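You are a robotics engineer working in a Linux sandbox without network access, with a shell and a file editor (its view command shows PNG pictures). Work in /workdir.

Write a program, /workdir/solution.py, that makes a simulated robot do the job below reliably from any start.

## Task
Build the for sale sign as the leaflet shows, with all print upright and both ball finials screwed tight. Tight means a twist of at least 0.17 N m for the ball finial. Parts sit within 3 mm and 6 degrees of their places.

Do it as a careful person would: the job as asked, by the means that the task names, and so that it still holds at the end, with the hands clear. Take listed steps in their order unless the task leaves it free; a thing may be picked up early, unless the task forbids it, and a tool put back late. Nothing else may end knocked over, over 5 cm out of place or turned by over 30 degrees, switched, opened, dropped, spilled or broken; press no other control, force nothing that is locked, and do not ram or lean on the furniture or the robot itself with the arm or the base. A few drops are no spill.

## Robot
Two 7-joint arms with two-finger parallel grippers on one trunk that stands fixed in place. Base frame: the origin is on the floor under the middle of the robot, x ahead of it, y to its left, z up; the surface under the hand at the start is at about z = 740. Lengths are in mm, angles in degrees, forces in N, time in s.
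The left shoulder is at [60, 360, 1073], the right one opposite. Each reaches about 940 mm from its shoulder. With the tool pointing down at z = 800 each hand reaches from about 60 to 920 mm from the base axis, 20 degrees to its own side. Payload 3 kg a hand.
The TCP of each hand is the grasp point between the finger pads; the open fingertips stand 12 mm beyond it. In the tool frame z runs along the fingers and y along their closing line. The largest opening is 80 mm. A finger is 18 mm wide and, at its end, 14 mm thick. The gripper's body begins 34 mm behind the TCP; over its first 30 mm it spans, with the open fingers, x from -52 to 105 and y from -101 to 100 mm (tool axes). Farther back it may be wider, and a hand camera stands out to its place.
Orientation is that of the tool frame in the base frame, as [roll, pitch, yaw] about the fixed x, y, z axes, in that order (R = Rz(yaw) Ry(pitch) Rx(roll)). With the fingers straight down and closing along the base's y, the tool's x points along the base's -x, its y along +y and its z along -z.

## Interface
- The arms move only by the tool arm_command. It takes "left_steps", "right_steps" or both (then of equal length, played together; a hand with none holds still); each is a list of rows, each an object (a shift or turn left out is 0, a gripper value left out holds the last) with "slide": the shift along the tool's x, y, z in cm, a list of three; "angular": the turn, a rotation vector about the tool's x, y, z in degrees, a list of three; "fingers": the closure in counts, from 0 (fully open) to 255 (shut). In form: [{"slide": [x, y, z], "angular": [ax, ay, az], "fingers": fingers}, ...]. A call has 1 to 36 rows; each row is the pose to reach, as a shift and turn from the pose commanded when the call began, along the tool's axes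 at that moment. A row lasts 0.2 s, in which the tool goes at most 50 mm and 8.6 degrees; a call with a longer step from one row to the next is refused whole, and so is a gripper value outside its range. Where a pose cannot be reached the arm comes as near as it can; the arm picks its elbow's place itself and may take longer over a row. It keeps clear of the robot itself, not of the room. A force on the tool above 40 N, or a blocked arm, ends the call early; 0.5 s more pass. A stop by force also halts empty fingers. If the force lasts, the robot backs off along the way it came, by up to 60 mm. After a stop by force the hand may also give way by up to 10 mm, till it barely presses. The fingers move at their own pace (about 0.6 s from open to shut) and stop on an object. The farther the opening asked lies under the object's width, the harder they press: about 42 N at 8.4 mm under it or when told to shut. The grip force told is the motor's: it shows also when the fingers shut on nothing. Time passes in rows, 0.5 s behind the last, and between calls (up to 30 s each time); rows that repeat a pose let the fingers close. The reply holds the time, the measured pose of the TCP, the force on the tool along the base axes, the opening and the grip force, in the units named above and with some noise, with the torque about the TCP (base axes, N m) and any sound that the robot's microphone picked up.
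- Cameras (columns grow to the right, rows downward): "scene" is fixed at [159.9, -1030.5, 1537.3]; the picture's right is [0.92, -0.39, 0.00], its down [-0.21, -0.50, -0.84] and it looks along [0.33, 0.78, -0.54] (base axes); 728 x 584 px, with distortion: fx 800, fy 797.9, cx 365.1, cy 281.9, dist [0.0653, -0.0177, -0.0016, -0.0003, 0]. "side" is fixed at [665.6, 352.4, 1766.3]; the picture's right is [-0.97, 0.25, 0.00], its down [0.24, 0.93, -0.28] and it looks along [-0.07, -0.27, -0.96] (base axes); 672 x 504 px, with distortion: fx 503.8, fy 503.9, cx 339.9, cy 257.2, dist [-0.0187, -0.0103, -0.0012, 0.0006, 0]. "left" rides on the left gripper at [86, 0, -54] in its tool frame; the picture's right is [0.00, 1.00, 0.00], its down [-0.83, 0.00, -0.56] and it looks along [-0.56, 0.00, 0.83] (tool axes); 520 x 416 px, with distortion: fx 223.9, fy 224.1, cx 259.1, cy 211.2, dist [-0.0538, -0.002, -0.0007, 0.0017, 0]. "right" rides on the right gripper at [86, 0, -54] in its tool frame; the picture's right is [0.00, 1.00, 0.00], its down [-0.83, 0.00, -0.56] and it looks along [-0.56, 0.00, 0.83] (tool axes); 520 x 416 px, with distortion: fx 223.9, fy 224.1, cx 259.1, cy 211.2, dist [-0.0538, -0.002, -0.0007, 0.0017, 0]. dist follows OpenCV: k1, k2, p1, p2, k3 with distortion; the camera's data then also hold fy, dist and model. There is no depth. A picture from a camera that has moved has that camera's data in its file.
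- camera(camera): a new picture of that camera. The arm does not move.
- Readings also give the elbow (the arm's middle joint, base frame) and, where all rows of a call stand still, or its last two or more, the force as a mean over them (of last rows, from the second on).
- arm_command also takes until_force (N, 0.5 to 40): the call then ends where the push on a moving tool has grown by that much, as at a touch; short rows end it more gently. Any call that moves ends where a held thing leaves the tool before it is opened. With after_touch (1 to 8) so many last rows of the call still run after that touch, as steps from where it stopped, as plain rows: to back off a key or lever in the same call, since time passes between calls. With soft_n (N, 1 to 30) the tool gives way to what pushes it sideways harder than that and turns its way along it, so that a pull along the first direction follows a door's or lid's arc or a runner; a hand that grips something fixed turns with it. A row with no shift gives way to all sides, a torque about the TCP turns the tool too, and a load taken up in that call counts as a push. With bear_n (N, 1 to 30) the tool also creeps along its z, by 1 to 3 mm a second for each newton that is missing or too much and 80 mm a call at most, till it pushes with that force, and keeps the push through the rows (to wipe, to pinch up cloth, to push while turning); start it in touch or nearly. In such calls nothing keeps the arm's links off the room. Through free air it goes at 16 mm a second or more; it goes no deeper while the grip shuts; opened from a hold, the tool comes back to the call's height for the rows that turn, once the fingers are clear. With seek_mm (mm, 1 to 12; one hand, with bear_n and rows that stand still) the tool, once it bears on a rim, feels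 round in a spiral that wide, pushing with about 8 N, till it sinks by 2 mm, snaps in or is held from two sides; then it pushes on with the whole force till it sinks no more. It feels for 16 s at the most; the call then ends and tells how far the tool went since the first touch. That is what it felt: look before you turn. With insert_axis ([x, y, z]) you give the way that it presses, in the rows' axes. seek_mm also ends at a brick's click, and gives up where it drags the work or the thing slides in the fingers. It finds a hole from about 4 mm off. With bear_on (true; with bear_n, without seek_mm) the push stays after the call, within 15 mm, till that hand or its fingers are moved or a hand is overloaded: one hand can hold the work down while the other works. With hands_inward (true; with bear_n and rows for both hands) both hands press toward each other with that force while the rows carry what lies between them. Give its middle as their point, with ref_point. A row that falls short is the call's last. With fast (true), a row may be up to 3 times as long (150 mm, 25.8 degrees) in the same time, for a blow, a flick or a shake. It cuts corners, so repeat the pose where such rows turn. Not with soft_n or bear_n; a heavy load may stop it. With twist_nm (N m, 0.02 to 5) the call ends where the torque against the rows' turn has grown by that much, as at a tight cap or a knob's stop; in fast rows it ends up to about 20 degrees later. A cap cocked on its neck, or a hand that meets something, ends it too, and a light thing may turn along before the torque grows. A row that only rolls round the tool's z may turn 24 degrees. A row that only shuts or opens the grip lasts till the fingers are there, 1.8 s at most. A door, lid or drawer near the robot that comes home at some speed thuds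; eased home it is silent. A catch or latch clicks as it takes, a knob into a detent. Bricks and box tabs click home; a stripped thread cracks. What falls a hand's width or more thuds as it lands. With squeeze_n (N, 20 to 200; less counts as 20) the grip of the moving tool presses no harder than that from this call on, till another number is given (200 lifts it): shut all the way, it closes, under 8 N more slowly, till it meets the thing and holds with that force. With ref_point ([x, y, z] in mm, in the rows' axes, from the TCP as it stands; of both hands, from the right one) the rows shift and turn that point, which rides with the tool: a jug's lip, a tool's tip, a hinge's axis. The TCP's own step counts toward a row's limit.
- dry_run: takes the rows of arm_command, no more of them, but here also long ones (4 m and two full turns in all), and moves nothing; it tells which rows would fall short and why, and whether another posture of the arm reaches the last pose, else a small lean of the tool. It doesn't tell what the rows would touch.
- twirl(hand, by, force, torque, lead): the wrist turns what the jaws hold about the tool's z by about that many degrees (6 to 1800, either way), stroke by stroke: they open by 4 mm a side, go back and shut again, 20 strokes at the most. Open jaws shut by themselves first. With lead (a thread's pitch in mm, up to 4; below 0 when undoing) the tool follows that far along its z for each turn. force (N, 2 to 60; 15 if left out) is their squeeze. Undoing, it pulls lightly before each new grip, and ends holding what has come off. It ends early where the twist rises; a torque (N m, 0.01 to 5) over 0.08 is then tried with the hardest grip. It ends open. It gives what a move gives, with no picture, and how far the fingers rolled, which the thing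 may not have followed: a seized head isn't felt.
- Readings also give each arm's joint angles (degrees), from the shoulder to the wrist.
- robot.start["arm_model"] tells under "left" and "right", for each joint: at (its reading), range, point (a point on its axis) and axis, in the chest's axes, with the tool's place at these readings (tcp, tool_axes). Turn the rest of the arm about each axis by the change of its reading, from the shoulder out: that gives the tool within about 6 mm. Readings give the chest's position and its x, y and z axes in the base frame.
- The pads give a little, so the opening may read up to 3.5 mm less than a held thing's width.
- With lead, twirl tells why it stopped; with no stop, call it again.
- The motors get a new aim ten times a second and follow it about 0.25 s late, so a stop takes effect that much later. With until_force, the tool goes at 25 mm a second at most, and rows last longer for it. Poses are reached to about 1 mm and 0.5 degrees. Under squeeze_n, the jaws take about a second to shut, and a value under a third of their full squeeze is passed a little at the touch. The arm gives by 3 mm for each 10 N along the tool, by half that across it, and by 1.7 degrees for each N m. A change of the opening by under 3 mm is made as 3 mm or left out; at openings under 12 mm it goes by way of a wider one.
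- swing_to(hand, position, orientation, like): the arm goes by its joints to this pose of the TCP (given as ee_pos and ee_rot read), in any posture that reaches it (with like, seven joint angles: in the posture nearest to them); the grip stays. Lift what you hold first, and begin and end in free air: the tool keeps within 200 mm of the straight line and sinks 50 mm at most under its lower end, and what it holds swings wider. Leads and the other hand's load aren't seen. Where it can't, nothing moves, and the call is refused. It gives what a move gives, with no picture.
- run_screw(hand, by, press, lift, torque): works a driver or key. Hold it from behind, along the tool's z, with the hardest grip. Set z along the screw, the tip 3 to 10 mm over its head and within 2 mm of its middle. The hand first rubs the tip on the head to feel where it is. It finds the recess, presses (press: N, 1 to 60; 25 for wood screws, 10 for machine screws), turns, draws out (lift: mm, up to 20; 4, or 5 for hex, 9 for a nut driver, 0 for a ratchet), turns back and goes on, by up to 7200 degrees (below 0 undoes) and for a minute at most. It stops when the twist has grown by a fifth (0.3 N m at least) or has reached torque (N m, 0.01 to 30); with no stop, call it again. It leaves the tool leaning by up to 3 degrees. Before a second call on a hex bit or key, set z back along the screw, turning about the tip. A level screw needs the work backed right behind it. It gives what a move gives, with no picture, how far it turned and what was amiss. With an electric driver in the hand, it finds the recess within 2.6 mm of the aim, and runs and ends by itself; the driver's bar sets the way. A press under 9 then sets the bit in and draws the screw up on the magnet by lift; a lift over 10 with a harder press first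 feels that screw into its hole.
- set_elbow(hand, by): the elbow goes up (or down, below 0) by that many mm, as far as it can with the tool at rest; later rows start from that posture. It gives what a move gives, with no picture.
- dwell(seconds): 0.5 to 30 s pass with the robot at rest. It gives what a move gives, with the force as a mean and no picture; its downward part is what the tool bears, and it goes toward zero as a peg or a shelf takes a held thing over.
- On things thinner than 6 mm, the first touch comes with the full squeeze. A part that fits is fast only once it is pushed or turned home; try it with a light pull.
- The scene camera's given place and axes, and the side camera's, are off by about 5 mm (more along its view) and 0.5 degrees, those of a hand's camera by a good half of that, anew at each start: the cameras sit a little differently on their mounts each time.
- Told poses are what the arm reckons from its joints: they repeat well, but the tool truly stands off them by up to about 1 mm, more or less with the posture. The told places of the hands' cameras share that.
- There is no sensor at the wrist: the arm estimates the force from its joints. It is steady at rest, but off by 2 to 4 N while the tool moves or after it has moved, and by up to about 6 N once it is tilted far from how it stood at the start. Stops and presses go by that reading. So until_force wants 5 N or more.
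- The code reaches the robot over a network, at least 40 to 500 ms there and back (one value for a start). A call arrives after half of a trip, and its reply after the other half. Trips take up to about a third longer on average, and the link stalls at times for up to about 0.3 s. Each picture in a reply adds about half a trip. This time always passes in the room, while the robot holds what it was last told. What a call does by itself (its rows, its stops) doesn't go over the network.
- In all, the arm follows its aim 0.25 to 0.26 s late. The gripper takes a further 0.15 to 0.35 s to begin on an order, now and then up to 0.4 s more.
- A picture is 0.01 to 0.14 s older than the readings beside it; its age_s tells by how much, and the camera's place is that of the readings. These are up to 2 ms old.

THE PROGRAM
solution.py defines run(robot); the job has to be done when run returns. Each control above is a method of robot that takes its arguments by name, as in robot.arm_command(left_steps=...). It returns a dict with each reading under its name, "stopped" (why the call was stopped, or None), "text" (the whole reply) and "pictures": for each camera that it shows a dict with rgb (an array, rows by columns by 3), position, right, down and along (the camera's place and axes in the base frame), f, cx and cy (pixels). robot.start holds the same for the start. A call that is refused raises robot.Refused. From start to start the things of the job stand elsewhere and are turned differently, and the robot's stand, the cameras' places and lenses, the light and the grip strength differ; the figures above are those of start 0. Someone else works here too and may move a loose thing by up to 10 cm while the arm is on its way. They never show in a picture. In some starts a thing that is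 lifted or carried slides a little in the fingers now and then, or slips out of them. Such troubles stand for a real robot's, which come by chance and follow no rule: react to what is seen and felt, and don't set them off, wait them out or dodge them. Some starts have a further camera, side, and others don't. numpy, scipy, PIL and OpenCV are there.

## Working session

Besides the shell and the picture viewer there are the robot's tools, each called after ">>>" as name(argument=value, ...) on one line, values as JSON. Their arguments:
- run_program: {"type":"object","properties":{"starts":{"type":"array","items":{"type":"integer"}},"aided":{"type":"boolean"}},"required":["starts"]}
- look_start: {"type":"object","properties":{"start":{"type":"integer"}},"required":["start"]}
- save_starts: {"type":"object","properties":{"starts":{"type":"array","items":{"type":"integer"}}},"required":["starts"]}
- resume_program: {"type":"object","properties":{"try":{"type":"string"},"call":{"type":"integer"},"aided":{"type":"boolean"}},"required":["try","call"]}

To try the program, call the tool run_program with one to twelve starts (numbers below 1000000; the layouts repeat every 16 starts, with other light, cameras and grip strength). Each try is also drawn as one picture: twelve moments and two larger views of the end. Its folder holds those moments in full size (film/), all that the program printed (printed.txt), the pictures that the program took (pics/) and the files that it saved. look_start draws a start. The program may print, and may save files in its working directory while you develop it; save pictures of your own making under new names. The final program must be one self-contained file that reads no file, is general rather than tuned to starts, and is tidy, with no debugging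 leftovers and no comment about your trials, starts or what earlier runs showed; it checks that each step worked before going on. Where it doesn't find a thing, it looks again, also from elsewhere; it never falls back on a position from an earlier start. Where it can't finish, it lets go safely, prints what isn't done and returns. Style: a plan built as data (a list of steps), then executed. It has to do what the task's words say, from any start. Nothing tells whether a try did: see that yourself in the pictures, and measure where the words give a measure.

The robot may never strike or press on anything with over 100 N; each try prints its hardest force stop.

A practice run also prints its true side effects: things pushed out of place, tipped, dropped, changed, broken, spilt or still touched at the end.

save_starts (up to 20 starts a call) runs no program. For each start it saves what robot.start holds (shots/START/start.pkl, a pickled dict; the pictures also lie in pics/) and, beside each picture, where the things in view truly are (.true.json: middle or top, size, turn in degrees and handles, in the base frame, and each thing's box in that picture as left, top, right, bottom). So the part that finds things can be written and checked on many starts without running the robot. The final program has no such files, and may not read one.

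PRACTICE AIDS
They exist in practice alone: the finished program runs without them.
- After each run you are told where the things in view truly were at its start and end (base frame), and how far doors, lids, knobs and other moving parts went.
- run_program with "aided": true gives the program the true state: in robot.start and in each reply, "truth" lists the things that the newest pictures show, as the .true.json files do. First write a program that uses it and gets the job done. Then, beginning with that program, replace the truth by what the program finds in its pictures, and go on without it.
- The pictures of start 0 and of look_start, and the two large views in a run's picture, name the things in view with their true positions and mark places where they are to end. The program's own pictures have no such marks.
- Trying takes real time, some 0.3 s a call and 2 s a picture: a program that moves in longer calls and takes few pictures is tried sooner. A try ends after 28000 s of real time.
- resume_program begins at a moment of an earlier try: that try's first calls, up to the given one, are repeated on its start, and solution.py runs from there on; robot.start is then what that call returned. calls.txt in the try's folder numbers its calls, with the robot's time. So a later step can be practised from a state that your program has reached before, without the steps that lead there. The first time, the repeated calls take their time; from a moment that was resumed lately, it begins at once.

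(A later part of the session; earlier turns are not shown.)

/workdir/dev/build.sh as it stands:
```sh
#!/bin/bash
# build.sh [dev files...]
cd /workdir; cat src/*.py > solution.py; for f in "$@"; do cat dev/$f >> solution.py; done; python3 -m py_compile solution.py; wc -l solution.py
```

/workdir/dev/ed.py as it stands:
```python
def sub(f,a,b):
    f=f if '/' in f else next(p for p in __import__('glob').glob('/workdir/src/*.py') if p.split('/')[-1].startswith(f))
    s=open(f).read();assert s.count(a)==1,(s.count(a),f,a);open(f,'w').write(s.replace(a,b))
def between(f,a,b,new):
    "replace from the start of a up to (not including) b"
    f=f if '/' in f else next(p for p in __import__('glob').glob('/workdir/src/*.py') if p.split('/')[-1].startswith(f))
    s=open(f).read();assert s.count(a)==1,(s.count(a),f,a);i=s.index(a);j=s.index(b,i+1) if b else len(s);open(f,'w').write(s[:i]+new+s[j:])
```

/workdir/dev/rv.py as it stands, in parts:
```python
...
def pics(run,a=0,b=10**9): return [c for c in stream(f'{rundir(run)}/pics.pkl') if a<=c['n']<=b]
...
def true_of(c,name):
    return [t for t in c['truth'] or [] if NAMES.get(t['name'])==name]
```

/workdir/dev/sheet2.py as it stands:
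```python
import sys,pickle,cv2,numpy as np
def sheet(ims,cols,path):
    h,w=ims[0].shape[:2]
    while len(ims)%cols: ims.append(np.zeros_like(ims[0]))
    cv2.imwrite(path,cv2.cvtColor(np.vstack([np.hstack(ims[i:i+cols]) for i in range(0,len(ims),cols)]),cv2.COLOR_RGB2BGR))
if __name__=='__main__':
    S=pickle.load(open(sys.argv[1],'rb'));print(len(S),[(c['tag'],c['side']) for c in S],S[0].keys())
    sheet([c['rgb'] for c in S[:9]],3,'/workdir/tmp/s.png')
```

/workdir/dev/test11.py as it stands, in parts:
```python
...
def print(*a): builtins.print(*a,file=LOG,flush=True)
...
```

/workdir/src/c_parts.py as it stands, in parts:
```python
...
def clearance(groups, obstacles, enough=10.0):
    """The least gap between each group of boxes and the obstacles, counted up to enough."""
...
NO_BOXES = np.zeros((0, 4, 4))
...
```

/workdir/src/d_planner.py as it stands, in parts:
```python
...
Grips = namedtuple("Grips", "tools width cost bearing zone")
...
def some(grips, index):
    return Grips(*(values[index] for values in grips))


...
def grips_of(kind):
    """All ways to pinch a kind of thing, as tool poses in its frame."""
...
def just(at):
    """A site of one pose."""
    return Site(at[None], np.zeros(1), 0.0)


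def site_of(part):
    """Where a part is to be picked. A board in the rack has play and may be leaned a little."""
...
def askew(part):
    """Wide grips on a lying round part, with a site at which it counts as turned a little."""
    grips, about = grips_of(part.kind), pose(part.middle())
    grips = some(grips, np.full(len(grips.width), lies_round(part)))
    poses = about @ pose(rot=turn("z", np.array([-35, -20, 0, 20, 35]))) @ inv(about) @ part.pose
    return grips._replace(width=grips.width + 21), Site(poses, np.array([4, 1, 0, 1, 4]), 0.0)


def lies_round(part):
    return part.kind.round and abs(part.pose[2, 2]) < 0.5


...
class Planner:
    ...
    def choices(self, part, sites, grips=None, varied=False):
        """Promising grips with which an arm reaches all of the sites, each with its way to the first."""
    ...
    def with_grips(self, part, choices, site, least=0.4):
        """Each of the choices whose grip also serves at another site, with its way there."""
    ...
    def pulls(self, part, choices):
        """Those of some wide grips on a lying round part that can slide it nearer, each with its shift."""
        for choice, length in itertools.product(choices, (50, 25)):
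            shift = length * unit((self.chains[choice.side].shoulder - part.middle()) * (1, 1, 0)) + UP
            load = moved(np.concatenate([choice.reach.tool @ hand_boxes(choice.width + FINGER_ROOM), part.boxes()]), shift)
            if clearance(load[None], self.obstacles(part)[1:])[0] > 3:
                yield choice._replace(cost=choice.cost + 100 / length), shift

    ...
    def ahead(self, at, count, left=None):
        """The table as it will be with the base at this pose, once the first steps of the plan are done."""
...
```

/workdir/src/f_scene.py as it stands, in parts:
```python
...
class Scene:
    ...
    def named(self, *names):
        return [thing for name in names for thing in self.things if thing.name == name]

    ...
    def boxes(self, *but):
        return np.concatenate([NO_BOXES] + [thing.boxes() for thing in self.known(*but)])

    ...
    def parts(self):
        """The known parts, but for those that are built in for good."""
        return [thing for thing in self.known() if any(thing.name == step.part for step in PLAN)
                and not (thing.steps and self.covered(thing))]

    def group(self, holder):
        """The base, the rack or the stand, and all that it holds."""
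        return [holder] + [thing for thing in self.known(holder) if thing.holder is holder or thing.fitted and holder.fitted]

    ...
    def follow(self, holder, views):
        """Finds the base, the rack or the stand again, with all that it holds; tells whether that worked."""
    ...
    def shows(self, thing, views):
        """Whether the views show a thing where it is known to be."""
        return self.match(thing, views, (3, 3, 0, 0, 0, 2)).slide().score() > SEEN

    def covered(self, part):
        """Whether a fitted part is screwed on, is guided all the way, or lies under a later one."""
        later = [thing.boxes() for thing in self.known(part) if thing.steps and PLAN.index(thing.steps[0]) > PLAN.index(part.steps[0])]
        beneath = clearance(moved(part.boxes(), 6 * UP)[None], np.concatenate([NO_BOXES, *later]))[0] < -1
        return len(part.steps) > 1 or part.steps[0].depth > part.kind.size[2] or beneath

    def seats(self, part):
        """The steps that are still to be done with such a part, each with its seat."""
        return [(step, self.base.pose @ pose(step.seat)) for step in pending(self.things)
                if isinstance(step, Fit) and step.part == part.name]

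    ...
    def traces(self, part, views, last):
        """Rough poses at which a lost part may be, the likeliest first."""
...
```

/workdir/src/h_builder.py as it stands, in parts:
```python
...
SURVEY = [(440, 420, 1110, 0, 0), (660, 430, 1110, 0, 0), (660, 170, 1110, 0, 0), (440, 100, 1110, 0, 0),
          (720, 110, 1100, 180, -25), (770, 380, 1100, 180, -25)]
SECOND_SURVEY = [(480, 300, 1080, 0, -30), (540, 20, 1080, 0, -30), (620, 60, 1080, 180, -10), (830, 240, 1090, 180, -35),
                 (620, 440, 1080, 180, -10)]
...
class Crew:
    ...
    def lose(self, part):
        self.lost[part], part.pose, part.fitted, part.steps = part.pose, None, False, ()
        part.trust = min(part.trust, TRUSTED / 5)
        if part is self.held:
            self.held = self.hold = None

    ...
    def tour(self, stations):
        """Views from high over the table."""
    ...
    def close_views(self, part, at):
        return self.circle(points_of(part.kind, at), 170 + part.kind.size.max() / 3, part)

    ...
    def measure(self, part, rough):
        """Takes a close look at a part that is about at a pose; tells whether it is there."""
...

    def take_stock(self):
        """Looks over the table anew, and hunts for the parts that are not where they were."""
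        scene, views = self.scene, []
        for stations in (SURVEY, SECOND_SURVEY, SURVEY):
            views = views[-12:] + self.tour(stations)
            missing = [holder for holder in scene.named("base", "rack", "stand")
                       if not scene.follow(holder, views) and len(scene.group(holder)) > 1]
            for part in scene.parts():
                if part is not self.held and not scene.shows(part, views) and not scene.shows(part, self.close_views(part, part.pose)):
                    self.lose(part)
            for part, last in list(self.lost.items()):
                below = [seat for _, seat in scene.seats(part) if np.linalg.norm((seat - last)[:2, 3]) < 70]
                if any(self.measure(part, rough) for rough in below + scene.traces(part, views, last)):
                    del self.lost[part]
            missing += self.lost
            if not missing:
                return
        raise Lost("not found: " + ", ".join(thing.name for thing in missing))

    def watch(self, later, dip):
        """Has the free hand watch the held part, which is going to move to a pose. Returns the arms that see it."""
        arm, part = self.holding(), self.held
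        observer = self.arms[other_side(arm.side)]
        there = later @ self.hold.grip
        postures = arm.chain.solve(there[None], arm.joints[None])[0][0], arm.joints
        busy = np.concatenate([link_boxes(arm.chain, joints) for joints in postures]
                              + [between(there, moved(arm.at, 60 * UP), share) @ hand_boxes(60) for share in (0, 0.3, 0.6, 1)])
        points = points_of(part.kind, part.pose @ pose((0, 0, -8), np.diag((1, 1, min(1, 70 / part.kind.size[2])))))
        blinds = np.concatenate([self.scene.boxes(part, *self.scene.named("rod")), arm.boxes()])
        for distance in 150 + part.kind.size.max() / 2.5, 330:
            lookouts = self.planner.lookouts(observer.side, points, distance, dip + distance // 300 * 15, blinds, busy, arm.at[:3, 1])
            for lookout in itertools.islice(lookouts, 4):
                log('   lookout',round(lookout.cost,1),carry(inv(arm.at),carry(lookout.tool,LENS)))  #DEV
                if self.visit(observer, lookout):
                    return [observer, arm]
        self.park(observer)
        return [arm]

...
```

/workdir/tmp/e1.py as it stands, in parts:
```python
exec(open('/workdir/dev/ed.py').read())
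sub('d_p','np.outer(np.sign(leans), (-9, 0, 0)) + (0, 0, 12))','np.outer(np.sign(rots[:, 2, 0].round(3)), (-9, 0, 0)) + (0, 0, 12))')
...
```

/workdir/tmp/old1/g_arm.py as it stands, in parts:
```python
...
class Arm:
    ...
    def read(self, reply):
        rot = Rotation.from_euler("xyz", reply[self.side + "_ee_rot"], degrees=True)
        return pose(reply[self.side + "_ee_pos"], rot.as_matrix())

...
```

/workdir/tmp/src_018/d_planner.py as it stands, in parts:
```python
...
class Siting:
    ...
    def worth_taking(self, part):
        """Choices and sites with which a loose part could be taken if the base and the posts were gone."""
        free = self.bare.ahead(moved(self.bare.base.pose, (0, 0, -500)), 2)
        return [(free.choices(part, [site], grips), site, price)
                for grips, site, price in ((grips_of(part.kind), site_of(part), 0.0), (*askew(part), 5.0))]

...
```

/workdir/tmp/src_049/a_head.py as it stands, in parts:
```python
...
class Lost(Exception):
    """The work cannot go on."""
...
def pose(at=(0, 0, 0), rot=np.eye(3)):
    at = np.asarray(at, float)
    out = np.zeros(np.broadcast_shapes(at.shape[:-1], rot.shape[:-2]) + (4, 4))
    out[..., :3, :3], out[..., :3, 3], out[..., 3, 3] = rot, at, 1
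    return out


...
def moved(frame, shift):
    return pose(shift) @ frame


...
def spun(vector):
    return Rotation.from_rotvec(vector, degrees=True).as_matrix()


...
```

>>> run_program(starts=[144,146,149,151,154,157], aided=true)

```text
start 144: the program ran to its end; ended at 1491 s after 554 calls; force stops 0; side effects: none; picture: runs/053_start144/film.png
truly, at the start (base frame, mm): sign base middle [638.0, -2.0, 827.0], turned -90.0 degrees; phone strip middle [718.0, 334.0, 762.0], turned -91.0 degrees; for sale panel middle [778.0, 333.0, 792.0], turned -91.0 degrees; open house plate middle [658.0, 335.0, 765.0], turned -91.0 degrees; green feature tile middle [597.0, 276.0, 769.0], turned -91.0 degrees; teal feature tile middle [599.0, 396.0, 769.0], turned -91.0 degrees; orange feature tile middle [598.0, 336.0, 769.0], turned -91.0 degrees; grooved post middle [776.0, -229.0, 816.0], turned -94.0 degrees; grooved post middle [768.0, -349.0, 816.0], turned -94.0 degrees; top rail middle [509.0, 93.0, 747.0], turned -81.0 degrees; card holder middle [777.0, -78.0, 757.0], turned 16.0 degrees; business card pack middle [642.0, -411.0, 765.0], turned -8.0 degrees; desk pen middle [772.0, -289.0, 806.0], turned -94.0 degrees; ball finial middle [499.0, -234.0, 752.0], turned 45.0 degrees; ball finial middle [765.0, -173.0, 752.0], turned 178.0 degrees; slotted panel holder middle [688.0, 334.0, 750.0], turned -91.0 degrees
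truly, at the end (base frame, mm): sign base middle [638.0, -2.0, 827.0], turned -89.0 degrees; phone strip middle [679.0, 0.0, 780.0], turned -89.0 degrees; for sale panel middle [679.0, -2.0, 842.0], turned 91.0 degrees; open house plate middle [658.0, 335.0, 765.0], turned -91.0 degrees; green feature tile middle [597.0, 276.0, 769.0], turned -91.0 degrees; teal feature tile middle [600.0, 396.0, 769.0], turned -91.0 degrees; orange feature tile middle [598.0, 336.0, 769.0], turned -91.0 degrees; grooved post middle [677.0, 87.0, 822.0], turned -89.0 degrees; grooved post middle [679.0, -89.0, 822.0], turned -89.0 degrees; top rail middle [509.0, 94.0, 747.0], turned -81.0 degrees; card holder middle [420.0, -21.0, 752.0], turned -133.0 degrees; business card pack middle [642.0, -411.0, 765.0], turned -8.0 degrees; desk pen middle [772.0, -289.0, 806.0], turned -94.0 degrees; ball finial middle [499.0, -234.0, 752.0], turned 45.0 degrees; ball finial middle [765.0, -173.0, 752.0], turned 178.0 degrees; fan blade middle [530.0, -538.0, 766.0], turned 90.0 degrees
Stopped: dev stop. Not done: fit rail, fit finial, screw finial, fit finial, screw finial, fit plate, fit orange tile, fit teal tile, fit green tile, fit holder, fit pack, fit pen.

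start 146: the program ran to its end; ended at 1929 s after 633 calls; force stops 1, the hardest at 40 N; side effects: none; picture: runs/053_start146/film.png
truly, at the start (base frame, mm): sign base middle [622.0, -79.0, 827.0], turned -91.0 degrees; phone strip middle [708.0, 208.0, 762.0], turned -97.0 degrees; for sale panel middle [767.0, 201.0, 792.0], turned -97.0 degrees; open house plate middle [648.0, 216.0, 765.0], turned -97.0 degrees; green feature tile middle [581.0, 164.0, 769.0], turned -97.0 degrees; teal feature tile middle [596.0, 283.0, 769.0], turned -97.0 degrees; orange feature tile middle [589.0, 223.0, 769.0], turned -97.0 degrees; grooved post middle [737.0, -290.0, 816.0], turned -82.0 degrees; grooved post middle [754.0, -409.0, 816.0], turned -82.0 degrees; top rail middle [450.0, -85.0, 747.0], turned -94.0 degrees; card holder middle [453.0, -296.0, 757.0], turned 108.0 degrees; business card pack middle [752.0, 6.0, 765.0], turned -132.0 degrees; desk pen middle [746.0, -350.0, 806.0], turned -82.0 degrees; ball finial middle [351.0, -347.0, 752.0], turned -130.0 degrees; ball finial middle [567.0, -443.0, 752.0], turned -134.0 degrees; post holder middle [746.0, -350.0, 754.0], turned -82.0 degrees
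truly, at the end (base frame, mm): sign base middle [622.0, -79.0, 827.0], turned -91.0 degrees; phone strip middle [662.0, -79.0, 780.0], turned -91.0 degrees; for sale panel middle [663.0, -80.0, 842.0], turned -91.0 degrees; open house plate middle [648.0, 216.0, 765.0], turned -97.0 degrees; green feature tile middle [581.0, 164.0, 769.0], turned -97.0 degrees; teal feature tile middle [596.0, 283.0, 769.0], turned -97.0 degrees; orange feature tile middle [589.0, 223.0, 769.0], turned -97.0 degrees; grooved post middle [664.0, 9.0, 822.0], turned -92.0 degrees; grooved post middle [661.0, -168.0, 822.0], turned 88.0 degrees; top rail middle [319.0, 4.0, 747.0], turned -86.0 degrees; card holder middle [453.0, -296.0, 757.0], turned 108.0 degrees; business card pack middle [430.0, 150.0, 765.0], turned 0.0 degrees; desk pen middle [746.0, -350.0, 806.0], turned -82.0 degrees; ball finial middle [351.0, -347.0, 752.0], turned -130.0 degrees; ball finial middle [567.0, -443.0, 752.0], turned -134.0 degrees; fan blade middle [530.0, -638.0, 766.0], turned 90.0 degrees
Stopped: dev stop. Not done: fit rail, fit finial, screw finial, fit finial, screw finial, fit plate, fit orange tile, fit teal tile, fit green tile, fit holder, fit pack, fit pen.

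start 149: the program ran to its end; ended at 785 s after 343 calls; force stops 0; side effects: none; picture: runs/053_start149/film.png
truly, at the start (base frame, mm): sign base middle [800.0, -96.0, 827.0], turned 68.0 degrees; phone strip middle [770.0, 214.0, 762.0], turned -80.0 degrees; for sale panel middle [829.0, 225.0, 792.0], turned -80.0 degrees; open house plate middle [711.0, 203.0, 765.0], turned -80.0 degrees; green feature tile middle [663.0, 133.0, 769.0], turned -80.0 degrees; teal feature tile middle [642.0, 251.0, 769.0], turned -80.0 degrees; orange feature tile middle [652.0, 192.0, 769.0], turned -80.0 degrees; grooved post middle [881.0, -328.0, 816.0], turned -83.0 degrees; grooved post middle [896.0, -448.0, 816.0], turned -83.0 degrees; top rail middle [520.0, -91.0, 747.0], turned 27.0 degrees; card holder middle [506.0, -288.0, 757.0], turned -117.0 degrees; business card pack middle [636.0, -378.0, 765.0], turned 159.0 degrees; desk pen middle [889.0, -388.0, 806.0], turned -83.0 degrees; ball finial middle [756.0, -322.0, 752.0], turned -91.0 degrees; ball finial middle [656.0, -454.0, 752.0], turned -109.0 degrees; slotted panel holder middle [741.0, 208.0, 750.0], turned -80.0 degrees
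truly, at the end (base frame, mm): sign base middle [711.0, -95.0, 827.0], turned 82.0 degrees; phone strip middle [671.0, -90.0, 780.0], turned -98.0 degrees; for sale panel middle [701.0, 111.0, 783.0], turned -45.0 degrees; open house plate middle [713.0, 204.0, 765.0], turned -80.0 degrees; green feature tile middle [661.0, 133.0, 769.0], turned -80.0 degrees; teal feature tile middle [642.0, 251.0, 769.0], turned -80.0 degrees; orange feature tile middle [650.0, 192.0, 769.0], turned -80.0 degrees; grooved post middle [684.0, -3.0, 822.0], turned 83.0 degrees; grooved post middle [660.0, -177.0, 822.0], turned 82.0 degrees; top rail middle [520.0, -91.0, 747.0], turned 27.0 degrees; card holder middle [506.0, -288.0, 757.0], turned -117.0 degrees; business card pack middle [636.0, -378.0, 765.0], turned 159.0 degrees; desk pen middle [889.0, -388.0, 806.0], turned -83.0 degrees; ball finial middle [756.0, -322.0, 752.0], turned -91.0 degrees; ball finial middle [656.0, -454.0, 752.0], turned -109.0 degrees; fan blade middle [630.0, -638.0, 766.0], turned 90.0 degrees
Stopped: not found: green tile. Not done: fit panel, fit rail, fit finial, screw finial, fit finial, screw finial, fit plate, fit orange tile, fit teal tile, fit green tile, fit holder, fit pack, fit pen.

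start 151: the program ran to its end; ended at 950 s after 405 calls; force stops 0; side effects: none; picture: runs/053_start151/film.png
truly, at the start (base frame, mm): sign base middle [654.0, -119.0, 827.0], turned -89.0 degrees; phone strip middle [756.0, 234.0, 762.0], turned -85.0 degrees; for sale panel middle [815.0, 239.0, 792.0], turned -85.0 degrees; open house plate middle [696.0, 229.0, 765.0], turned -85.0 degrees; green feature tile middle [641.0, 164.0, 769.0], turned -85.0 degrees; teal feature tile middle [631.0, 283.0, 769.0], turned -85.0 degrees; orange feature tile middle [636.0, 223.0, 769.0], turned -85.0 degrees; grooved post middle [769.0, -391.0, 816.0], turned -93.0 degrees; grooved post middle [762.0, -511.0, 816.0], turned -93.0 degrees; top rail middle [462.0, 65.0, 747.0], turned -88.0 degrees; card holder middle [482.0, -162.0, 757.0], turned 26.0 degrees; business card pack middle [483.0, -386.0, 765.0], turned 27.0 degrees; desk pen middle [765.0, -451.0, 806.0], turned -93.0 degrees; ball finial middle [580.0, -453.0, 752.0], turned -99.0 degrees; ball finial middle [943.0, -315.0, 752.0], turned 48.0 degrees; slotted panel holder middle [726.0, 231.0, 750.0], turned -85.0 degrees
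truly, at the end (base frame, mm): sign base middle [654.0, -119.0, 827.0], turned -89.0 degrees; phone strip middle [694.0, -118.0, 780.0], turned -89.0 degrees; for sale panel middle [694.0, -118.0, 842.0], turned -89.0 degrees; open house plate middle [696.0, 228.0, 765.0], turned -85.0 degrees; green feature tile middle [641.0, 164.0, 769.0], turned -85.0 degrees; teal feature tile middle [631.0, 283.0, 769.0], turned -85.0 degrees; orange feature tile middle [636.0, 223.0, 769.0], turned -85.0 degrees; grooved post middle [693.0, -30.0, 822.0], turned -89.0 degrees; grooved post middle [696.0, -206.0, 822.0], turned 90.0 degrees; top rail middle [462.0, 65.0, 747.0], turned -88.0 degrees; card holder middle [482.0, -162.0, 757.0], turned 26.0 degrees; business card pack middle [483.0, -386.0, 765.0], turned 27.0 degrees; desk pen middle [766.0, -451.0, 806.0], turned -93.0 degrees; ball finial middle [580.0, -453.0, 752.0], turned -99.0 degrees; ball finial middle [1058.0, -269.0, 752.0], turned 44.0 degrees; fan blade middle [580.0, -638.0, 766.0], turned 90.0 degrees
Stopped: dev stop. Not done: fit rail, fit finial, screw finial, fit finial, screw finial, fit plate, fit orange tile, fit teal tile, fit green tile, fit holder, fit pack, fit pen.

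start 154: the program ran to its end; ended at 1642 s after 627 calls; force stops 0; side effects: none; picture: runs/053_start154/film.png
truly, at the start (base frame, mm): sign base middle [713.0, -117.0, 827.0], turned -90.0 degrees; phone strip middle [801.0, 204.0, 762.0], turned -93.0 degrees; for sale panel middle [861.0, 201.0, 792.0], turned -93.0 degrees; open house plate middle [741.0, 207.0, 765.0], turned -93.0 degrees; green feature tile middle [678.0, 150.0, 769.0], turned -93.0 degrees; teal feature tile middle [685.0, 270.0, 769.0], turned -93.0 degrees; orange feature tile middle [681.0, 210.0, 769.0], turned -93.0 degrees; grooved post middle [845.0, -338.0, 816.0], turned -84.0 degrees; grooved post middle [859.0, -458.0, 816.0], turned -84.0 degrees; top rail middle [532.0, 74.0, 747.0], turned 126.0 degrees; card holder middle [653.0, -337.0, 757.0], turned 157.0 degrees; business card pack middle [762.0, -374.0, 765.0], turned 112.0 degrees; desk pen middle [852.0, -398.0, 806.0], turned -84.0 degrees; ball finial middle [898.0, -95.0, 752.0], turned -40.0 degrees; ball finial middle [837.0, -225.0, 752.0], turned 151.0 degrees; slotted panel holder middle [771.0, 206.0, 750.0], turned -93.0 degrees
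truly, at the end (base frame, mm): sign base middle [594.0, -97.0, 827.0], turned -92.0 degrees; phone strip middle [634.0, -99.0, 780.0], turned -92.0 degrees; for sale panel middle [633.0, -98.0, 842.0], turned 88.0 degrees; open house plate middle [740.0, 208.0, 765.0], turned -93.0 degrees; green feature tile middle [678.0, 150.0, 769.0], turned -93.0 degrees; teal feature tile middle [685.0, 270.0, 769.0], turned -93.0 degrees; orange feature tile middle [681.0, 210.0, 769.0], turned -93.0 degrees; grooved post middle [630.0, -186.0, 822.0], turned 88.0 degrees; grooved post middle [637.0, -10.0, 822.0], turned 88.0 degrees; top rail middle [399.0, 211.0, 747.0], turned 0.0 degrees; card holder middle [653.0, -337.0, 757.0], turned 157.0 degrees; business card pack middle [762.0, -374.0, 765.0], turned 112.0 degrees; desk pen middle [852.0, -398.0, 806.0], turned -84.0 degrees; ball finial middle [430.0, 3.0, 752.0], turned -94.0 degrees; ball finial middle [837.0, -225.0, 752.0], turned 151.0 degrees; fan blade middle [630.0, -588.0, 766.0], turned 90.0 degrees
Stopped: dev stop. Not done: fit rail, fit finial, screw finial, fit finial, screw finial, fit plate, fit orange tile, fit teal tile, fit green tile, fit holder, fit pack, fit pen.

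start 157: the program ran to its end; ended at 614 s after 278 calls; force stops 0; side effects: none; picture: runs/053_start157/film.png
truly, at the start (base frame, mm): sign base middle [753.0, -53.0, 827.0], turned 92.0 degrees; phone strip middle [546.0, 115.0, 762.0], turned -106.0 degrees; for sale panel middle [604.0, 99.0, 792.0], turned -106.0 degrees; open house plate middle [489.0, 132.0, 765.0], turned -106.0 degrees; green feature tile middle [415.0, 90.0, 769.0], turned -106.0 degrees; teal feature tile middle [447.0, 205.0, 769.0], turned -106.0 degrees; orange feature tile middle [431.0, 148.0, 769.0], turned -106.0 degrees; grooved post middle [783.0, -312.0, 816.0], turned -90.0 degrees; grooved post middle [782.0, -432.0, 816.0], turned -90.0 degrees; top rail middle [560.0, -117.0, 747.0], turned 33.0 degrees; card holder middle [430.0, -336.0, 757.0], turned -63.0 degrees; business card pack middle [418.0, -240.0, 765.0], turned 146.0 degrees; desk pen middle [782.0, -372.0, 806.0], turned -90.0 degrees; ball finial middle [572.0, -269.0, 752.0], turned -63.0 degrees; ball finial middle [635.0, -231.0, 752.0], turned -36.0 degrees; fan blade middle [605.0, -588.0, 766.0], turned 90.0 degrees
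truly, at the end (base frame, mm): sign base middle [752.0, -112.0, 827.0], turned 93.0 degrees; phone strip middle [712.0, -114.0, 780.0], turned 93.0 degrees; for sale panel middle [711.0, -115.0, 842.0], turned -87.0 degrees; open house plate middle [489.0, 132.0, 765.0], turned -106.0 degrees; green feature tile middle [415.0, 90.0, 769.0], turned -106.0 degrees; teal feature tile middle [447.0, 205.0, 769.0], turned -106.0 degrees; orange feature tile middle [431.0, 148.0, 769.0], turned -106.0 degrees; grooved post middle [708.0, -26.0, 822.0], turned 93.0 degrees; grooved post middle [716.0, -203.0, 822.0], turned -88.0 degrees; top rail middle [560.0, -117.0, 747.0], turned 33.0 degrees; card holder middle [430.0, -336.0, 757.0], turned -63.0 degrees; business card pack middle [418.0, -240.0, 765.0], turned 146.0 degrees; desk pen middle [782.0, -372.0, 806.0], turned -90.0 degrees; ball finial middle [572.0, -269.0, 752.0], turned -63.0 degrees; ball finial middle [635.0, -231.0, 752.0], turned -36.0 degrees; fan blade middle [530.0, -588.0, 766.0], turned 90.0 degrees
Stopped: dev stop. Not done: fit rail, fit finial, screw finial, fit finial, screw finial, fit plate, fit orange tile, fit teal tile, fit green tile, fit holder, fit pack, fit pen.
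```

```bash
cd /workdir; for s in 144 146 149 151 154 157; do echo == $s; grep "^TAKE\|^MOVE\|^INJ\|^TROU\|^HITCH\|^DRAG\|^TIP\|^PULL\|^HAUL\|STOP\|force on the tool" runs/053_start$s/log.txt | sed 's/np.float64//g; s/array//g; s/ w .*tilt/ t/; s/, None)//; s/, ((\[.*//' | cut -c1-110 | awk '/INJ/{f=1} f||/PULL|TROU/' | tr '\n' ';' | cut -c1-1700; echo; done
```

```text
== 144
TROUBLE the part has slipped out of the right hand;INJECT panel;TROUBLE the part has slipped out of the left hand;TROUBLE no arm has a way to bring the panel;TROUBLE no arm has a way to bring the panel;DRAG panel left 1 [619.8 -26.9 765.5] [-103.8  -75.9  -23.5] 9 tilt 0;DRAG panel left 0 [550.  -55.2 763.1] [-34.  -47.6 -21.1] -15 tilt 0;DRAG panel left 0 [ 532.6 -101.6  757.6] [-16.6  -1.2 -15.6] -21 tilt 0;DRAG panel left 0 [ 530.3 -107.5  757.8] [-14.4   4.7 -15.8] -25 tilt 0;DRAG panel right 0 [ 525.4 -105.3  755.9] [ -9.5   2.5 -13.9] -12 tilt 0;TIP left 6;TAKE panel left 29 t 22;MOVE ('hand', 28, 95;MOVE ('seat', 0, 0;

== 146
INJECT panel;TROUBLE the part has slipped out of the left hand;TROUBLE no arm has a way to bring the panel;DRAG panel left 0 [576.8 -74.6 766. ] [-241.5   64.7  -24. ] 0 tilt 0;DRAG panel left 0 [496.7 -53.8 761.9] [-121.2   70.   -19.9] 0 tilt 0;DRAG panel left 1 [430.9 -35.  748.5] [-70.7  70.7  -6.5] 0 tilt 20;DRAG panel left 0 [380.8  21.2 752.6] [-10.   17.3 -10.6] 0 tilt 0;  #388 1136s arm_c l n9 [378.2, 25.5, 767.0] F [0.5, -0.6, 1.9] o 80.0  {'bear_n': 8} stopped in row 6 (left h;DRAG panel left 0 [378.9  20.4 752.2] [-10.   17.3 -10.2] 0 tilt 0;TROUBLE no arm has a way to bring the panel;DRAG panel right 0 [371.3  34.8 752.4] [129.  -11.5 -10.4] 48 tilt 0;DRAG panel left 1 [458.7  24.  742. ] [41.6 -0.7 -0. ] 17 tilt 0;TIP left 7;TIP right 8;TAKE panel right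 29 t 23;MOVE ('hand', 28, 62;MOVE ('seat', 0, 0;

== 149
INJECT panel;TROUBLE the part has slipped out of the left hand;

== 151
TROUBLE the post is not where it was;PULL [-25.   -1.3   1. ];TROUBLE the finial has not stayed where it was put;INJECT panel;TROUBLE the part has slipped out of the left hand;TAKE panel left 1 t 23;MOVE ('seat', 0, 23;

== 154
TROUBLE the rail is not where it was;PULL [-47.7 -15.1   1. ];TROUBLE the sign is not where it was;INJECT panel;TROUBLE the part has slipped out of the left hand;DRAG panel left 6 [774.  207.5 776.1] [   0.  -250.   -34.1] 0 tilt 0;DRAG panel left 4 [778.  32. 742.] [ 10.4 -38.6   0. ] 0 tilt 20;DRAG panel right 6 [787.9  -6.6 742. ] [-25.6 -96.5  -0. ] 0 tilt 20;DRAG panel right 7 [ 763.  -102.6  742. ] [-45.7   1.3  -0. ] 0 tilt 20;TIP right 16;TAKE panel right 29 t 15;MOVE ('hand', 28, 99;MOVE ('seat', 0, 0;

== 157
INJECT panel;TROUBLE the part has slipped out of the right hand;
```

```bash
cd /workdir; grep -n "^PULL" -B3 -A24 runs/053_start151/log.txt | sed 's/np.float64//g; s/array//g' | cut -c1-190; grep -n "#388" runs/053_start146/log.txt | cut -c1-400
```

```text
266-  #198 447s swing l n0 [329.5, 600.2, 1100.3] F [1.0, 0.6, 1.5] o 79.9   
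267-   seated post [ 0.5 -0.  -0.1] 0.1 s 0.9 1.0 near 0.89 0.89
268-   print post 9 50
269:PULL [-25.   -1.3   1. ]
270-  #199 450s arm_c r n6 [692.2, -30.2, 1100.6] F [0.0, 0.7, -1.3] o 37.9   
271-  #200 456s swing r n0 [918.0, -321.3, 1099.8] F [0.0, 0.5, 0.5] o 37.9   
272-  #201 457s arm_c r n4 [917.4, -321.8, 942.5] F [0.8, 0.8, 0.1] o 49.8  {'f': 50} 
273-  #202 465s arm_c r n5 [918.2, -321.5, 775.4] F [0.9, -0.2, 0.0] o 49.8  {'until_force': 14} 
274-  #203 467s arm_c r n7 [918.0, -321.7, 755.2] F [1.7, 1.0, 0.5] o 49.8  {'until_force': 8} 
275-  #204 468s arm_c r n1 [917.9, -321.6, 755.2] F [1.7, 0.9, 0.6] o 0.0 g20 {'f': 0} 
276-  #205 470s arm_c r n5 [892.3, -322.6, 756.5] F [2.9, -0.1, 0.9] o 0.0 g19 {'until_force': 12} 
277-  #206 471s arm_c r n1 [892.9, -322.9, 756.7] F [3.4, 0.4, 1.3] o 50.0  {'f': 50} 
278-  #207 473s arm_c r n4 [892.7, -322.1, 786.2] F [1.7, 1.0, 0.7] o 50.0   
279-  #208 475s arm_c r n8 [892.8, -322.4, 1100.3] F [0.9, 2.4, 0.2] o 50.0   
280-  #209 476s arm_c r n1 [893.1, -322.7, 1100.5] F [2.1, 1.7, 1.5] o 79.9  {'f': 80} 
281-  #210 480s swing r n0 [871.8, -306.3, 1099.6] F [2.4, 0.4, -0.9] o 79.9   
282-  #211 482s arm_c r n10 [872.7, -306.2, 855.2] F [1.1, 0.4, 0.8] o 79.9   
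283-  #212 camera right TRUE finial [116.3  46.3   0. ] dtilt 1 dyaw 0
284-  #213 484s arm_c r n7 [871.9, -305.7, 1100.1] F [2.3, -0.1, 1.1] o 79.9   
285-  #214 489s swing r n0 [872.1, -327.3, 1100.2] F [-0.3, 0.0, 0.8] o 79.9   
286-  #215 492s arm_c r n10 [871.8, -327.1, 854.9] F [0.8, 0.7, 1.4] o 79.9   
287-  #216 camera right
288-  #217 494s arm_c r n7 [871.5, -326.6, 1100.2] F [1.8, 0.6, 1.9] o 79.9   
289-  #218 501s swing r n0 [861.9, -317.3, 1099.8] F [2.6, 0.8, 0.7] o 79.9   
290-  #219 504s arm_c r n10 [879.2, -315.9, 859.0] F [1.4, 0.8, 0.2] o 79.9   
291-  #220 camera right
292-   identify finial -1.0 [((0.0), (0.0)), ((0.0), (0.0)), ((0.0), (0.0)), ((0.0), (0.0)), ((0.0), (0.0)), ((0.0), (0.0)), ((0.0), (0.0)), ((0.0), (0.0))]
293-TROUBLE the finial has not stayed where it was put
516:  #388 1136s arm_c l n9 [378.2, 25.5, 767.0] F [0.5, -0.6, 1.9] o 80.0  {'bear_n': 8} stopped in row 6 (left hand): the force on the tool passed its limit at 40 N (the readings are from after the stop); the commanded pose is now the measured one
```

```bash
cd /workdir; grep -n "finial" runs/053_start151/log.txt | head -12 | cut -c1-200; cat dev/truth.py | head -c 600; python3 - <<'EOF'
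exec(open('/workdir/dev/rv.py').read())
for c in pics('053_start151',0,260):
    for t in true_of(c,'finial'):
        if t['centre'][0]>800: print(c['n'],t['centre'],t['yaw'],round(c['last']['time']),end='; ')
EOF
```

```text
57:AWKWARD ['finial']
142:AWKWARD ['finial']
283:  #212 camera right TRUE finial [116.3  46.3   0. ] dtilt 1 dyaw 0
292:   identify finial -1.0 [(np.float64(0.0), np.float64(0.0)), (np.float64(0.0), np.float64(0.0)), (np.float64(0.0), np.float64(0.0)), (np.float64(0.0), np.float64(0.0)), (np.float64(0.0), np.float6
293:TROUBLE the finial has not stayed where it was put
298:  #225 camera right TRUE finial [478.5 183.7   0. ] dtilt 1 dyaw 0
300:  #227 camera right TRUE finial [ 0.5 -0.3  0. ] dtilt 2 dyaw 0 TRUE finial [478.5 183.7   0. ] dtilt 1 dyaw 0
302:  #229 camera right TRUE finial [ 0.5 -0.3  0. ] dtilt 2 dyaw 0 TRUE finial [478.5 183.7   0. ] dtilt 1 dyaw 0
304:  #231 camera right TRUE finial [ 0.5 -0.3  0. ] dtilt 2 dyaw 0 TRUE finial [478.5 183.7   0. ] dtilt 1 dyaw 0
306:  #233 camera right TRUE finial [ 0.5 -0.3  0. ] dtilt 2 dyaw 0 TRUE finial [478.5 183.7   0. ] dtilt 1 dyaw 0
308:  #235 camera right TRUE finial [ 0.5 -0.3  0. ] dtilt 2 dyaw 0 TRUE finial [478.5 183.7   0. ] dtilt 1 dyaw 0
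312:  #239 camera left TRUE finial [ 0.5 -0.3  0. ] dtilt 2 dyaw 0 TRUE finial [478.5 183.7   0. ] dtilt 1 dyaw 0
import json,glob
TRUTH={}
for s in range(16):
    T={}
    for f in glob.glob(f'/workdir/shots/{s}/pics/*.true.json'):
        for t in json.load(open(f))['things']: T[(t['name'],tuple(t['centre']))]=t
    TRUTH[s]=list(T.values())
6 [943.0, -315.0, 752.0] 48.0 7; 8 [943.0, -315.0, 752.0] 48.0 9; 10 [943.0, -315.0, 752.0] 48.0 11; 12 [943.0, -315.0, 752.0] 48.0 13; 14 [943.0, -315.0, 752.0] 48.0 19; 16 [943.0, -315.0, 752.0] 48.0 21; 20 [943.0, -315.0, 752.0] 48.0 29; 22 [943.0, -315.0, 752.0] 48.0 31; 24 [943.0, -315.0, 752.0] 48.0 33; 26 [943.0, -315.0, 752.0] 48.0 36; 28 [943.0, -315.0, 752.0] 48.0 41; 30 [943.0, -315.0, 752.0] 48.0 43; 33 [943.0, -315.0, 752.0] 48.0 65; 37 [943.0, -315.0, 752.0] 48.0 72; 41 [943.0, -315.0, 752.0] 48.0 77; 46 [943.0, -315.0, 752.0] 48.0 87; 50 [943.0, -315.0, 752.0] 48.0 94; 54 [943.0, -315.0, 752.0] 48.0 102; 58 [943.0, -315.0, 752.0] 48.0 139; 61 [943.0, -315.0, 752.0] 48.0 146; 66 [943.0, -315.0, 752.0] 48.0 153; 68 [943.0, -315.0, 752.0] 48.0 155; 70 [943.0, -315.0, 752.0] 48.0 158; 72 [943.0, -315.0, 752.0] 48.0 160; 74 [943.0, -315.0, 752.0] 48.0 166; 76 [943.0, -315.0, 752.0] 48.0 168; 80 [943.0, -315.0, 752.0] 48.0 176; 82 [943.0, -315.0, 752.0] 48.0 178; 84 [943.0, -315.0, 752.0] 48.0 180; 86 [943.0, -315.0, 752.0] 48.0 182; 88 [943.0, -315.0, 752.0] 48.0 187; 90 [943.0, -315.0, 752.0] 48.0 189; 94 [943.0, -315.0, 752.0] 48.0 229; 98 [943.0, -315.0, 752.0] 48.0 236; 102 [943.0, -315.0, 752.0] 48.0 245; 106 [943.0, -315.0, 752.0] 48.0 258; 110 [943.0, -315.0, 752.0] 48.0 266; 114 [943.0, -315.0, 752.0] 48.0 275; 118 [943.0, -315.0, 752.0] 48.0 288; 122 [943.0, -315.0, 752.0] 48.0 296; 126 [943.0, -315.0, 752.0] 48.0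 303; 130 [943.0, -315.0, 752.0] 48.0 313; 133 [943.0, -315.0, 752.0] 48.0 320; 145 [943.0, -315.0, 752.0] 48.0 348; 146 [943.0, -315.0, 752.0] 48.0 348; 148 [943.0, -315.0, 752.0] 48.0 350; 149 [943.0, -315.0, 752.0] 48.0 350; 154 [943.0, -315.0, 752.0] 48.0 358; 155 [943.0, -315.0, 752.0] 48.0 358; 160 [943.0, -315.0, 752.0] 48.0 372; 161 [943.0, -315.0, 752.0] 48.0 372; 167 [943.0, -315.0, 752.0] 48.0 387; 170 [943.0, -315.0, 752.0] 48.0 393; 182 [943.0, -315.0, 752.0] 48.0 421; 183 [943.0, -315.0, 752.0] 48.0 421; 185 [943.0, -315.0, 752.0] 48.0 423; 186 [943.0, -315.0, 752.0] 48.0 423; 189 [943.0, -315.0, 752.0] 48.0 428; 190 [943.0, -315.0, 752.0] 48.0 428; 195 [943.0, -315.0, 752.0] 48.0 441; 196 [943.0, -315.0, 752.0] 48.0 441; 212 [1058.0, -269.0, 752.0] 44.0 482; 216 [1058.0, -269.0, 752.0] 44.0 492; 220 [1058.0, -269.0, 752.0] 44.0 504; 225 [1058.0, -269.0, 752.0] 44.0 516; 227 [1058.0, -269.0, 752.0] 44.0 518; 229 [1058.0, -269.0, 752.0] 44.0 520; 231 [1058.0, -269.0, 752.0] 44.0 523; 233 [1058.0, -269.0, 752.0] 44.0 528; 235 [1058.0, -269.0, 752.0] 44.0 531; 239 [1058.0, -269.0, 752.0] 44.0 540; 241 [1058.0, -269.0, 752.0] 44.0 542; 243 [1058.0, -269.0, 752.0] 44.0 544; 245 [1058.0, -269.0, 752.0] 44.0 546; 247 [1058.0, -269.0, 752.0] 44.0 551; 249 [1058.0, -269.0, 752.0] 44.0 553; 253 [1058.0, -269.0, 752.0] 44.0 596; 257 [1058.0, -269.0, 752.0] 44.0 606; 
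```

```bash
cd /workdir; grep -n "askew" src/*.py; sed -n '/^class Siting/,$p' src/d_planner.py; cat dev/p1.py | head -70
```

```text
src/d_planner.py:108:def askew(part):
src/d_planner.py:326:        grips, site = askew(part)
src/d_planner.py:659:        free, (grips, site) = self.bare.ahead(moved(self.bare.base.pose, (0, 0, -500)), 2), askew(part)
src/d_planner.py:667:            wide = [choice._replace(cost=way.cost, reach=way) for choice, way in later.with_grips(part, pulls, askew(part)[1])]
class Siting:
    """Finds the nearest place for the base at which the arms reach every seat."""

    def __init__(self, planner):
        self.planner = planner
        self.loose = planner.loose()
        fixed = [thing for thing in planner.things if thing not in self.loose]
        self.fixed = Planner(planner.chains, fixed, planner.clutter).obstacles(*planner.sign())[1:]
        self.bare = planner.ahead(planner.base.pose, 0)
        for thing, twin in zip(planner.things, self.bare.things):
            twin.pose = twin.pose if thing in fixed else None
        self.tries = {count: self.worth_trying(count) for count, step in enumerate(PLAN) if isinstance(step, Fit)}
        self.tests = [functools.partial(self.seating, count) for count in range(len(PLAN))]
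        for part in self.loose:
            if self.bare.ease(part) > AWKWARD:
                self.tests.append(functools.partial(self.taking, part, *self.worth_taking(part)))

    def worth_trying(self, count):
        """Arms and grips for a step; the cost of each includes that of getting the part into the grip."""
        step, now = PLAN[count], self.planner
        later = now.ahead(now.base.pose, count)
        part = later.spare(step.part)[0]
        sign, grips = Planner(now.chains, later.sign()), grips_of(part.kind)
        index = shortlist(grips.bearing, grips.cost + sign.hand_room(part, grips, sign.seat(step))[0].min(1), 1)
        price = 12.0 if part.holder and step.part != "strip" else 0.0
        regripped = [Choice(grips.cost[i] + price, side, grips.tools[i], grips.width[i], None)
                     for side in now.chains for i in index]
        direct = later.choices(part, [site_of(part)]) if price else []
        return [[choice._replace(cost=choice.cost - choice.reach.cost) for choice in direct], regripped]

    def worth_taking(self, part):
        """Choices with which a loose part could be picked, and pulled, if the base and the posts were gone."""
        free, (grips, site) = self.bare.ahead(moved(self.bare.base.pose, (0, 0, -500)), 2), askew(part)
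        return free.choices(part, [site_of(part)]), free.choices(part, [site], grips)

    def taking(self, part, picks, pulls, at):
        """The cost of taking a hemmed-in part before or after the posts are up."""
        costs = [100.0]
        for later in self.bare.ahead(at, 0), self.bare.ahead(at, 2):
            costs += [way.cost for _, way in later.with_grips(part, picks, site_of(part))]
            wide = [choice._replace(cost=way.cost, reach=way) for choice, way in later.with_grips(part, pulls, askew(part)[1])]
            costs += [choice.cost + 3 for choice, _ in later.pulls(part, wide)]
        return min(costs)

    def seating(self, count, at):
        """The cost of a step of the plan."""
        step, later = PLAN[count], self.bare.ahead(at, count)
        if isinstance(step, Screw):
            return 2 * later.upright_reach(None, at @ pose(step.seat), 21)[1].cost
        part, cost = later.spare(step.part)[0], np.inf
        for choices in self.tries[count]:
            if choices and cost > 8 + cheapest(choices).cost:
                cost = min([cost] + [choice.cost + way.cost for choice, way in later.with_grips(part, choices, later.seat(step))])
        return cost

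    def burden(self, at, limit):
        """How awkward the job is with the base at a pose; inf from the limit on."""
        total = 0.0
        for index, test in enumerate(self.tests):
            total += max(0.0, test(at) - 8)
            if total >= limit:
                self.tests.insert(0, self.tests.pop(index))
                return np.inf
        return total

    def best(self):
        """The pose for the base."""
        start = self.planner.base.pose
        best, least = start, min(self.burden(start, 200.0), 200.0)
        moves = np.array(list(itertools.product(range(-240, 61, 30), range(-180, 181, 30), range(-90, 91, 15))), float)
        parts = np.linspace(0, 1, 7)[1:, None, None] * moves
        shifts = start[:3, 3] + parts * (1, 1, 0)
        paths = pose(shifts, turn("z", parts[..., 2]) @ start[:3, :3]).swapaxes(0, 1)
        sweeps = paths @ self.planner.base.kind.boxes[0]
        price = 35 + np.hypot(moves[:, 0], moves[:, 1]) / 15 + abs(moves[:, 2]) / 6
        for part in self.loose:
            price += 10 * (clearance(sweeps, part.boxes(), 20.0) < 15)
        price[clearance(sweeps, self.fixed, 15.0) < 12] = np.inf
        for index in np.argsort(price)[:500]:
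            if price[index] >= least:
                break
            cost = price[index] + self.burden(paths[index, -1], least - price[index])
            if cost < least and self.planner.hauls(paths[index, -1]):
                best, least = paths[index, -1], cost
        return best


# offline dry run of the planner through the Builder's own decisions
exec(open('/workdir/dev/ld.py').read())
def tilt(T): return int(np.degrees(np.arccos(np.clip(-T[2,2],-1,1))))
class R: pass
class Mock(Builder):
    def __init__(s,L):
        r=R();r.start={'stopped':None,'text':'',**start_of(L)};super().__init__(r);true_scene(TRUTH[L],s.scene);s.out=[];s.t=time.time()
    def say(s,x): s.out.append(x+(f'[{time.time()-s.t:.0f}s]' if time.time()-s.t>6 else ''));s.t=time.time()
    def put(s,side,tool,joints):
        a=s.arms[side];a.at=a.aim=tool;a.joints=a.chain.solve(tool[None],joints[None])[0][0]
    def survey(s): pass
    def park(s,a): return True
    def visit(s,arm,lk): s.lk=lk.cost;return True
    def take(s,part,c):
        s.say(f'|{part.name[:5]} {c.side[0]}{c.cost:.0f}');s.put(c.side,c.reach.tool,c.reach.joints);part.holder=None;s.held,s.hold=part,c._replace(cost=0.0);s.arms[c.side].opening=c.width
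    def present(s,reach,h):
        s.put(s.hold.side,moved(reach.part,h*UP)@s.hold.grip,reach.joints)
        if len(s.watch(reach.tool@inv(s.hold.grip),30))<2: s.lk=99
    def set_down(s,reach): s.present(reach,25);s.say(f'table{reach.cost:.0f}/{s.lk:.0f}');s.held.pose=reach.part;s.held=s.hold=None
    def hand_over(s,reach,c):
        s.put(s.hold.side,reach.tool,reach.joints)
        if len(s.watch(reach.part,15))<2: s.lk=99
        s.say(f'hand{c.cost:.0f}/{s.lk:.0f}');s.hold=c._replace(cost=0.0);s.put(c.side,c.reach.tool,c.reach.joints)
    def insert(s,reach,step):
        s.present(reach,step.depth+14);s.say(f'seat{reach.cost:.0f}t{tilt(reach.tool)}/{s.lk:.0f}');p=s.held;p.pose,p.fitted,p.steps=reach.part,True,(step,);s.held=s.hold=None
    def fetch(s,part,c,shift): s.say(f'|FETCH {part.name}');part.pose=moved(part.pose,shift*(1,1,0))
    def drag(s,part,c,sl): s.say(f'|DRAG {part.name}');s.planner.shunned.append(c.reach.tool);part.pose=slid(part,sl.shift,sl.angle)
    def tow(s,part,c,shift): s.say(f'|TOW{c.cost:.0f}');shift_along(s.scene.things,part.holder,moved(part.holder.pose,shift))
    def haul(s):
        s.say(f'|HAUL {(s.site-s.scene.base.pose)[:2,3]} {wrapped(yaw_of(s.site)-yaw_of(s.scene.base.pose)):.0f} {bool(s.planner.hauls(s.site))}');shift_along(s.scene.things,s.scene.base,s.site);s.site=None
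    def screw(s,step):
        part=next(t for t in s.scene.things if PLAN[PLAN.index(step)-1] in t.steps);side,r=s.planner.upright_reach(part,part.pose,14);s.say(f'scr{side[0]}{r.cost:.0f}');part.steps+=(step,);part.pose=s.scene.base.pose@pose(step.seat)
    def inspect(s): pass
    def review(s): s.say('site');super().review()
    def recover(s): raise Lost('trouble')
if __name__=='__main__':
  for L in map(int,sys.argv[1:]):
    B=Mock(L);t0=time.time()
    try: B.build()
    except Lost as e: B.say('LOST '+str(e))
    print(L,' '.join(B.out),round(time.time()-t0),__import__('resource').getrusage(0).ru_maxrss//1000,'MB',flush=True)
```

```bash
cd /workdir; cat > tmp/e2.py <<'EOF'
exec(open('/workdir/dev/ed.py').read())
between('d_p','def askew(part):','def lies_round','''def askew(part):
    """Wide grips well within the ends of a lying round part, square to it and turned a little."""
    grips, angles = grips_of(part.kind), np.array([-35, -20, 0, 20, 35])
    grips = some(grips, lies_round(part) & (abs(grips.tools[:, 2, 3] - part.kind.size[2] / 2) < part.kind.size[2] / 2 - 4))
    g, a = np.indices((len(grips.cost), len(angles))).reshape(2, -1)
    tools = pose(grips.tools[g, :3, 3], spun(np.outer(angles, part.pose[2, :3]))[a] @ grips.tools[g, :3, :3])
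    return Grips(tools, grips.width[g] + 21, grips.cost[g] + (angles[a] / 18) ** 2, len(angles) * grips.bearing[g] + a, grips.zone[g])


''')
sub('d_p','''        grips, site = askew(part)
        return min(self.pulls(part, self.choices(part, [site], grips)), key=lambda way: way[0].cost, default=None)''',
'''        choices = self.choices(part, [just(part.pose)], askew(part))
        return min(self.pulls(part, choices), key=lambda way: way[0].cost, default=None)''')
sub('d_p','''        free, (grips, site) = self.bare.ahead(moved(self.bare.base.pose, (0, 0, -500)), 2), askew(part)
        return free.choices(part, [site_of(part)]), free.choices(part, [site], grips)''','''        free = self.bare.ahead(moved(self.bare.base.pose, (0, 0, -500)), 2)
        return free.choices(part, [site_of(part)]), free.choices(part, [just(part.pose)], askew(part))''')
sub('d_p','''later.with_grips(part, pulls, askew(part)[1])]''','''later.with_grips(part, pulls, just(part.pose))]''')
between('h_','    def take_stock(self):','    def watch(self','''    def take_stock(self):
        """Looks over the table anew, and hunts for the parts that are not where they were."""
        scene, views, unseen = self.scene, [], {}
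        for stations in (SURVEY, SECOND_SURVEY, SURVEY):
            views = views[-12:] + self.tour(stations)
            holders = [holder for holder in scene.named("base", "rack", "stand") if len(scene.group(holder)) > 1]
            followed = all([scene.follow(holder, views) for holder in holders])
            for part in scene.parts():
                if part is not self.held and not scene.shows(part, views) and not scene.shows(part, self.close_views(part, part.pose)):
                    unseen[part] = vars(part).copy()
                    self.lose(part)
            for part, last in list(self.lost.items()):
                below = [seat for _, seat in scene.seats(part) if np.linalg.norm((seat - last)[:2, 3]) < 70]
                if any(self.measure(part, rough) for rough in below + scene.traces(part, views, last)):
                    del self.lost[part]
            for part in [part for part in self.lost if part in unseen and scene.screened(part, self.lost[part])]:
                vars(part).update(unseen[part])
                del self.lost[part]
            if followed and not self.lost:
                return
        if self.lost:
            raise Lost("not found: " + ", ".join(part.name for part in self.lost))

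''')
sub('f_s','''    def covered(self, part):''','''    def screened(self, part, at):
        """Whether another loose part lies so close over or beside a pose that it may hide a part there."""
        loose = [other.boxes() for other in self.parts() if other is not part and not (other.fitted or other.holder)]
        return clearance((at @ part.kind.boxes)[None], np.concatenate([NO_BOXES, *loose]), 30.0)[0] < 30

    def covered(self, part):''')
EOF
python3 tmp/e2.py; dev/build.sh; grep -n "green\|traces\|identify" runs/053_start149/log.txt | tail -12 | sed 's/np.float64//g; s/array//g' | cut -c1-230; (python3 dev/p1.py 0 1 2 3 4 5 6 8 > tmp/o1.txt 2>&1 &); timeout 570 python3 dev/p1.py 7 9 10 11 12 > tmp/o2.txt 2>&1; cat tmp/o1.txt tmp/o2.txt | grep -o "^[0-9]* \|HAUL[^|]*\|FETCH[^|]*\|LOST.*\|DRAG[^|]*\|Error.*\|[0-9]* [0-9]* MB" | tr '\n' ' ' | sed 's/MB /MB\n/g'
```

```text
2810 solution.py
351:  #241 camera right TRUE plate [1.5 1.5 0. ] dtilt 7 dyaw -0 TRUE green tile [-2.2  0.2  0. ] dtilt 7 dyaw -0 TRUE orange tile [-2.4  0.2  0. ] dtilt 7 dyaw -0
390:   traces panel [(([701.4, 107.4, 782.3]), 0.91), (([700.2, 111. , 780.1]), 0.89), (([703.3, 107.3, 769.5]), 0.79), (([701.8,  91. , 766.7]), 0.56), (([ 725.2,  113.4, 1116.9]), 0.01)]
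403:   identify panel 0.94 [((0.72), (0.48)), ((0.87), (0.74)), ((0.32), (0.25)), ((0.32), (0.22))]
405:   traces green tile [(([663.5, 136.2, 767.4]), 0.04), (([663.6, 135.8, 766.3]), 0.03)]
434:   traces green tile [(([668.5, 139.7, 762.5]), 0.06), (([676.5, 139.3, 761.7]), 0.03)]
466:   traces green tile [(([677.6, 139.7, 766.8]), 0.03), (([683.1, 140.8, 760.5]), 0.03)]
0  70 307 MB
1  HAUL [-90. -60.] 0 True  96 308 MB
2  68 308 MB
3  64 309 MB
7  FETCH finial  74 300 MB
9  46 301 MB
10  HAUL [-120.   30.] 0 True  FETCH finial  107 312 MB
11  49 312 MB
12  HAUL [-30. -60.] 30 True  83 313 MB
```

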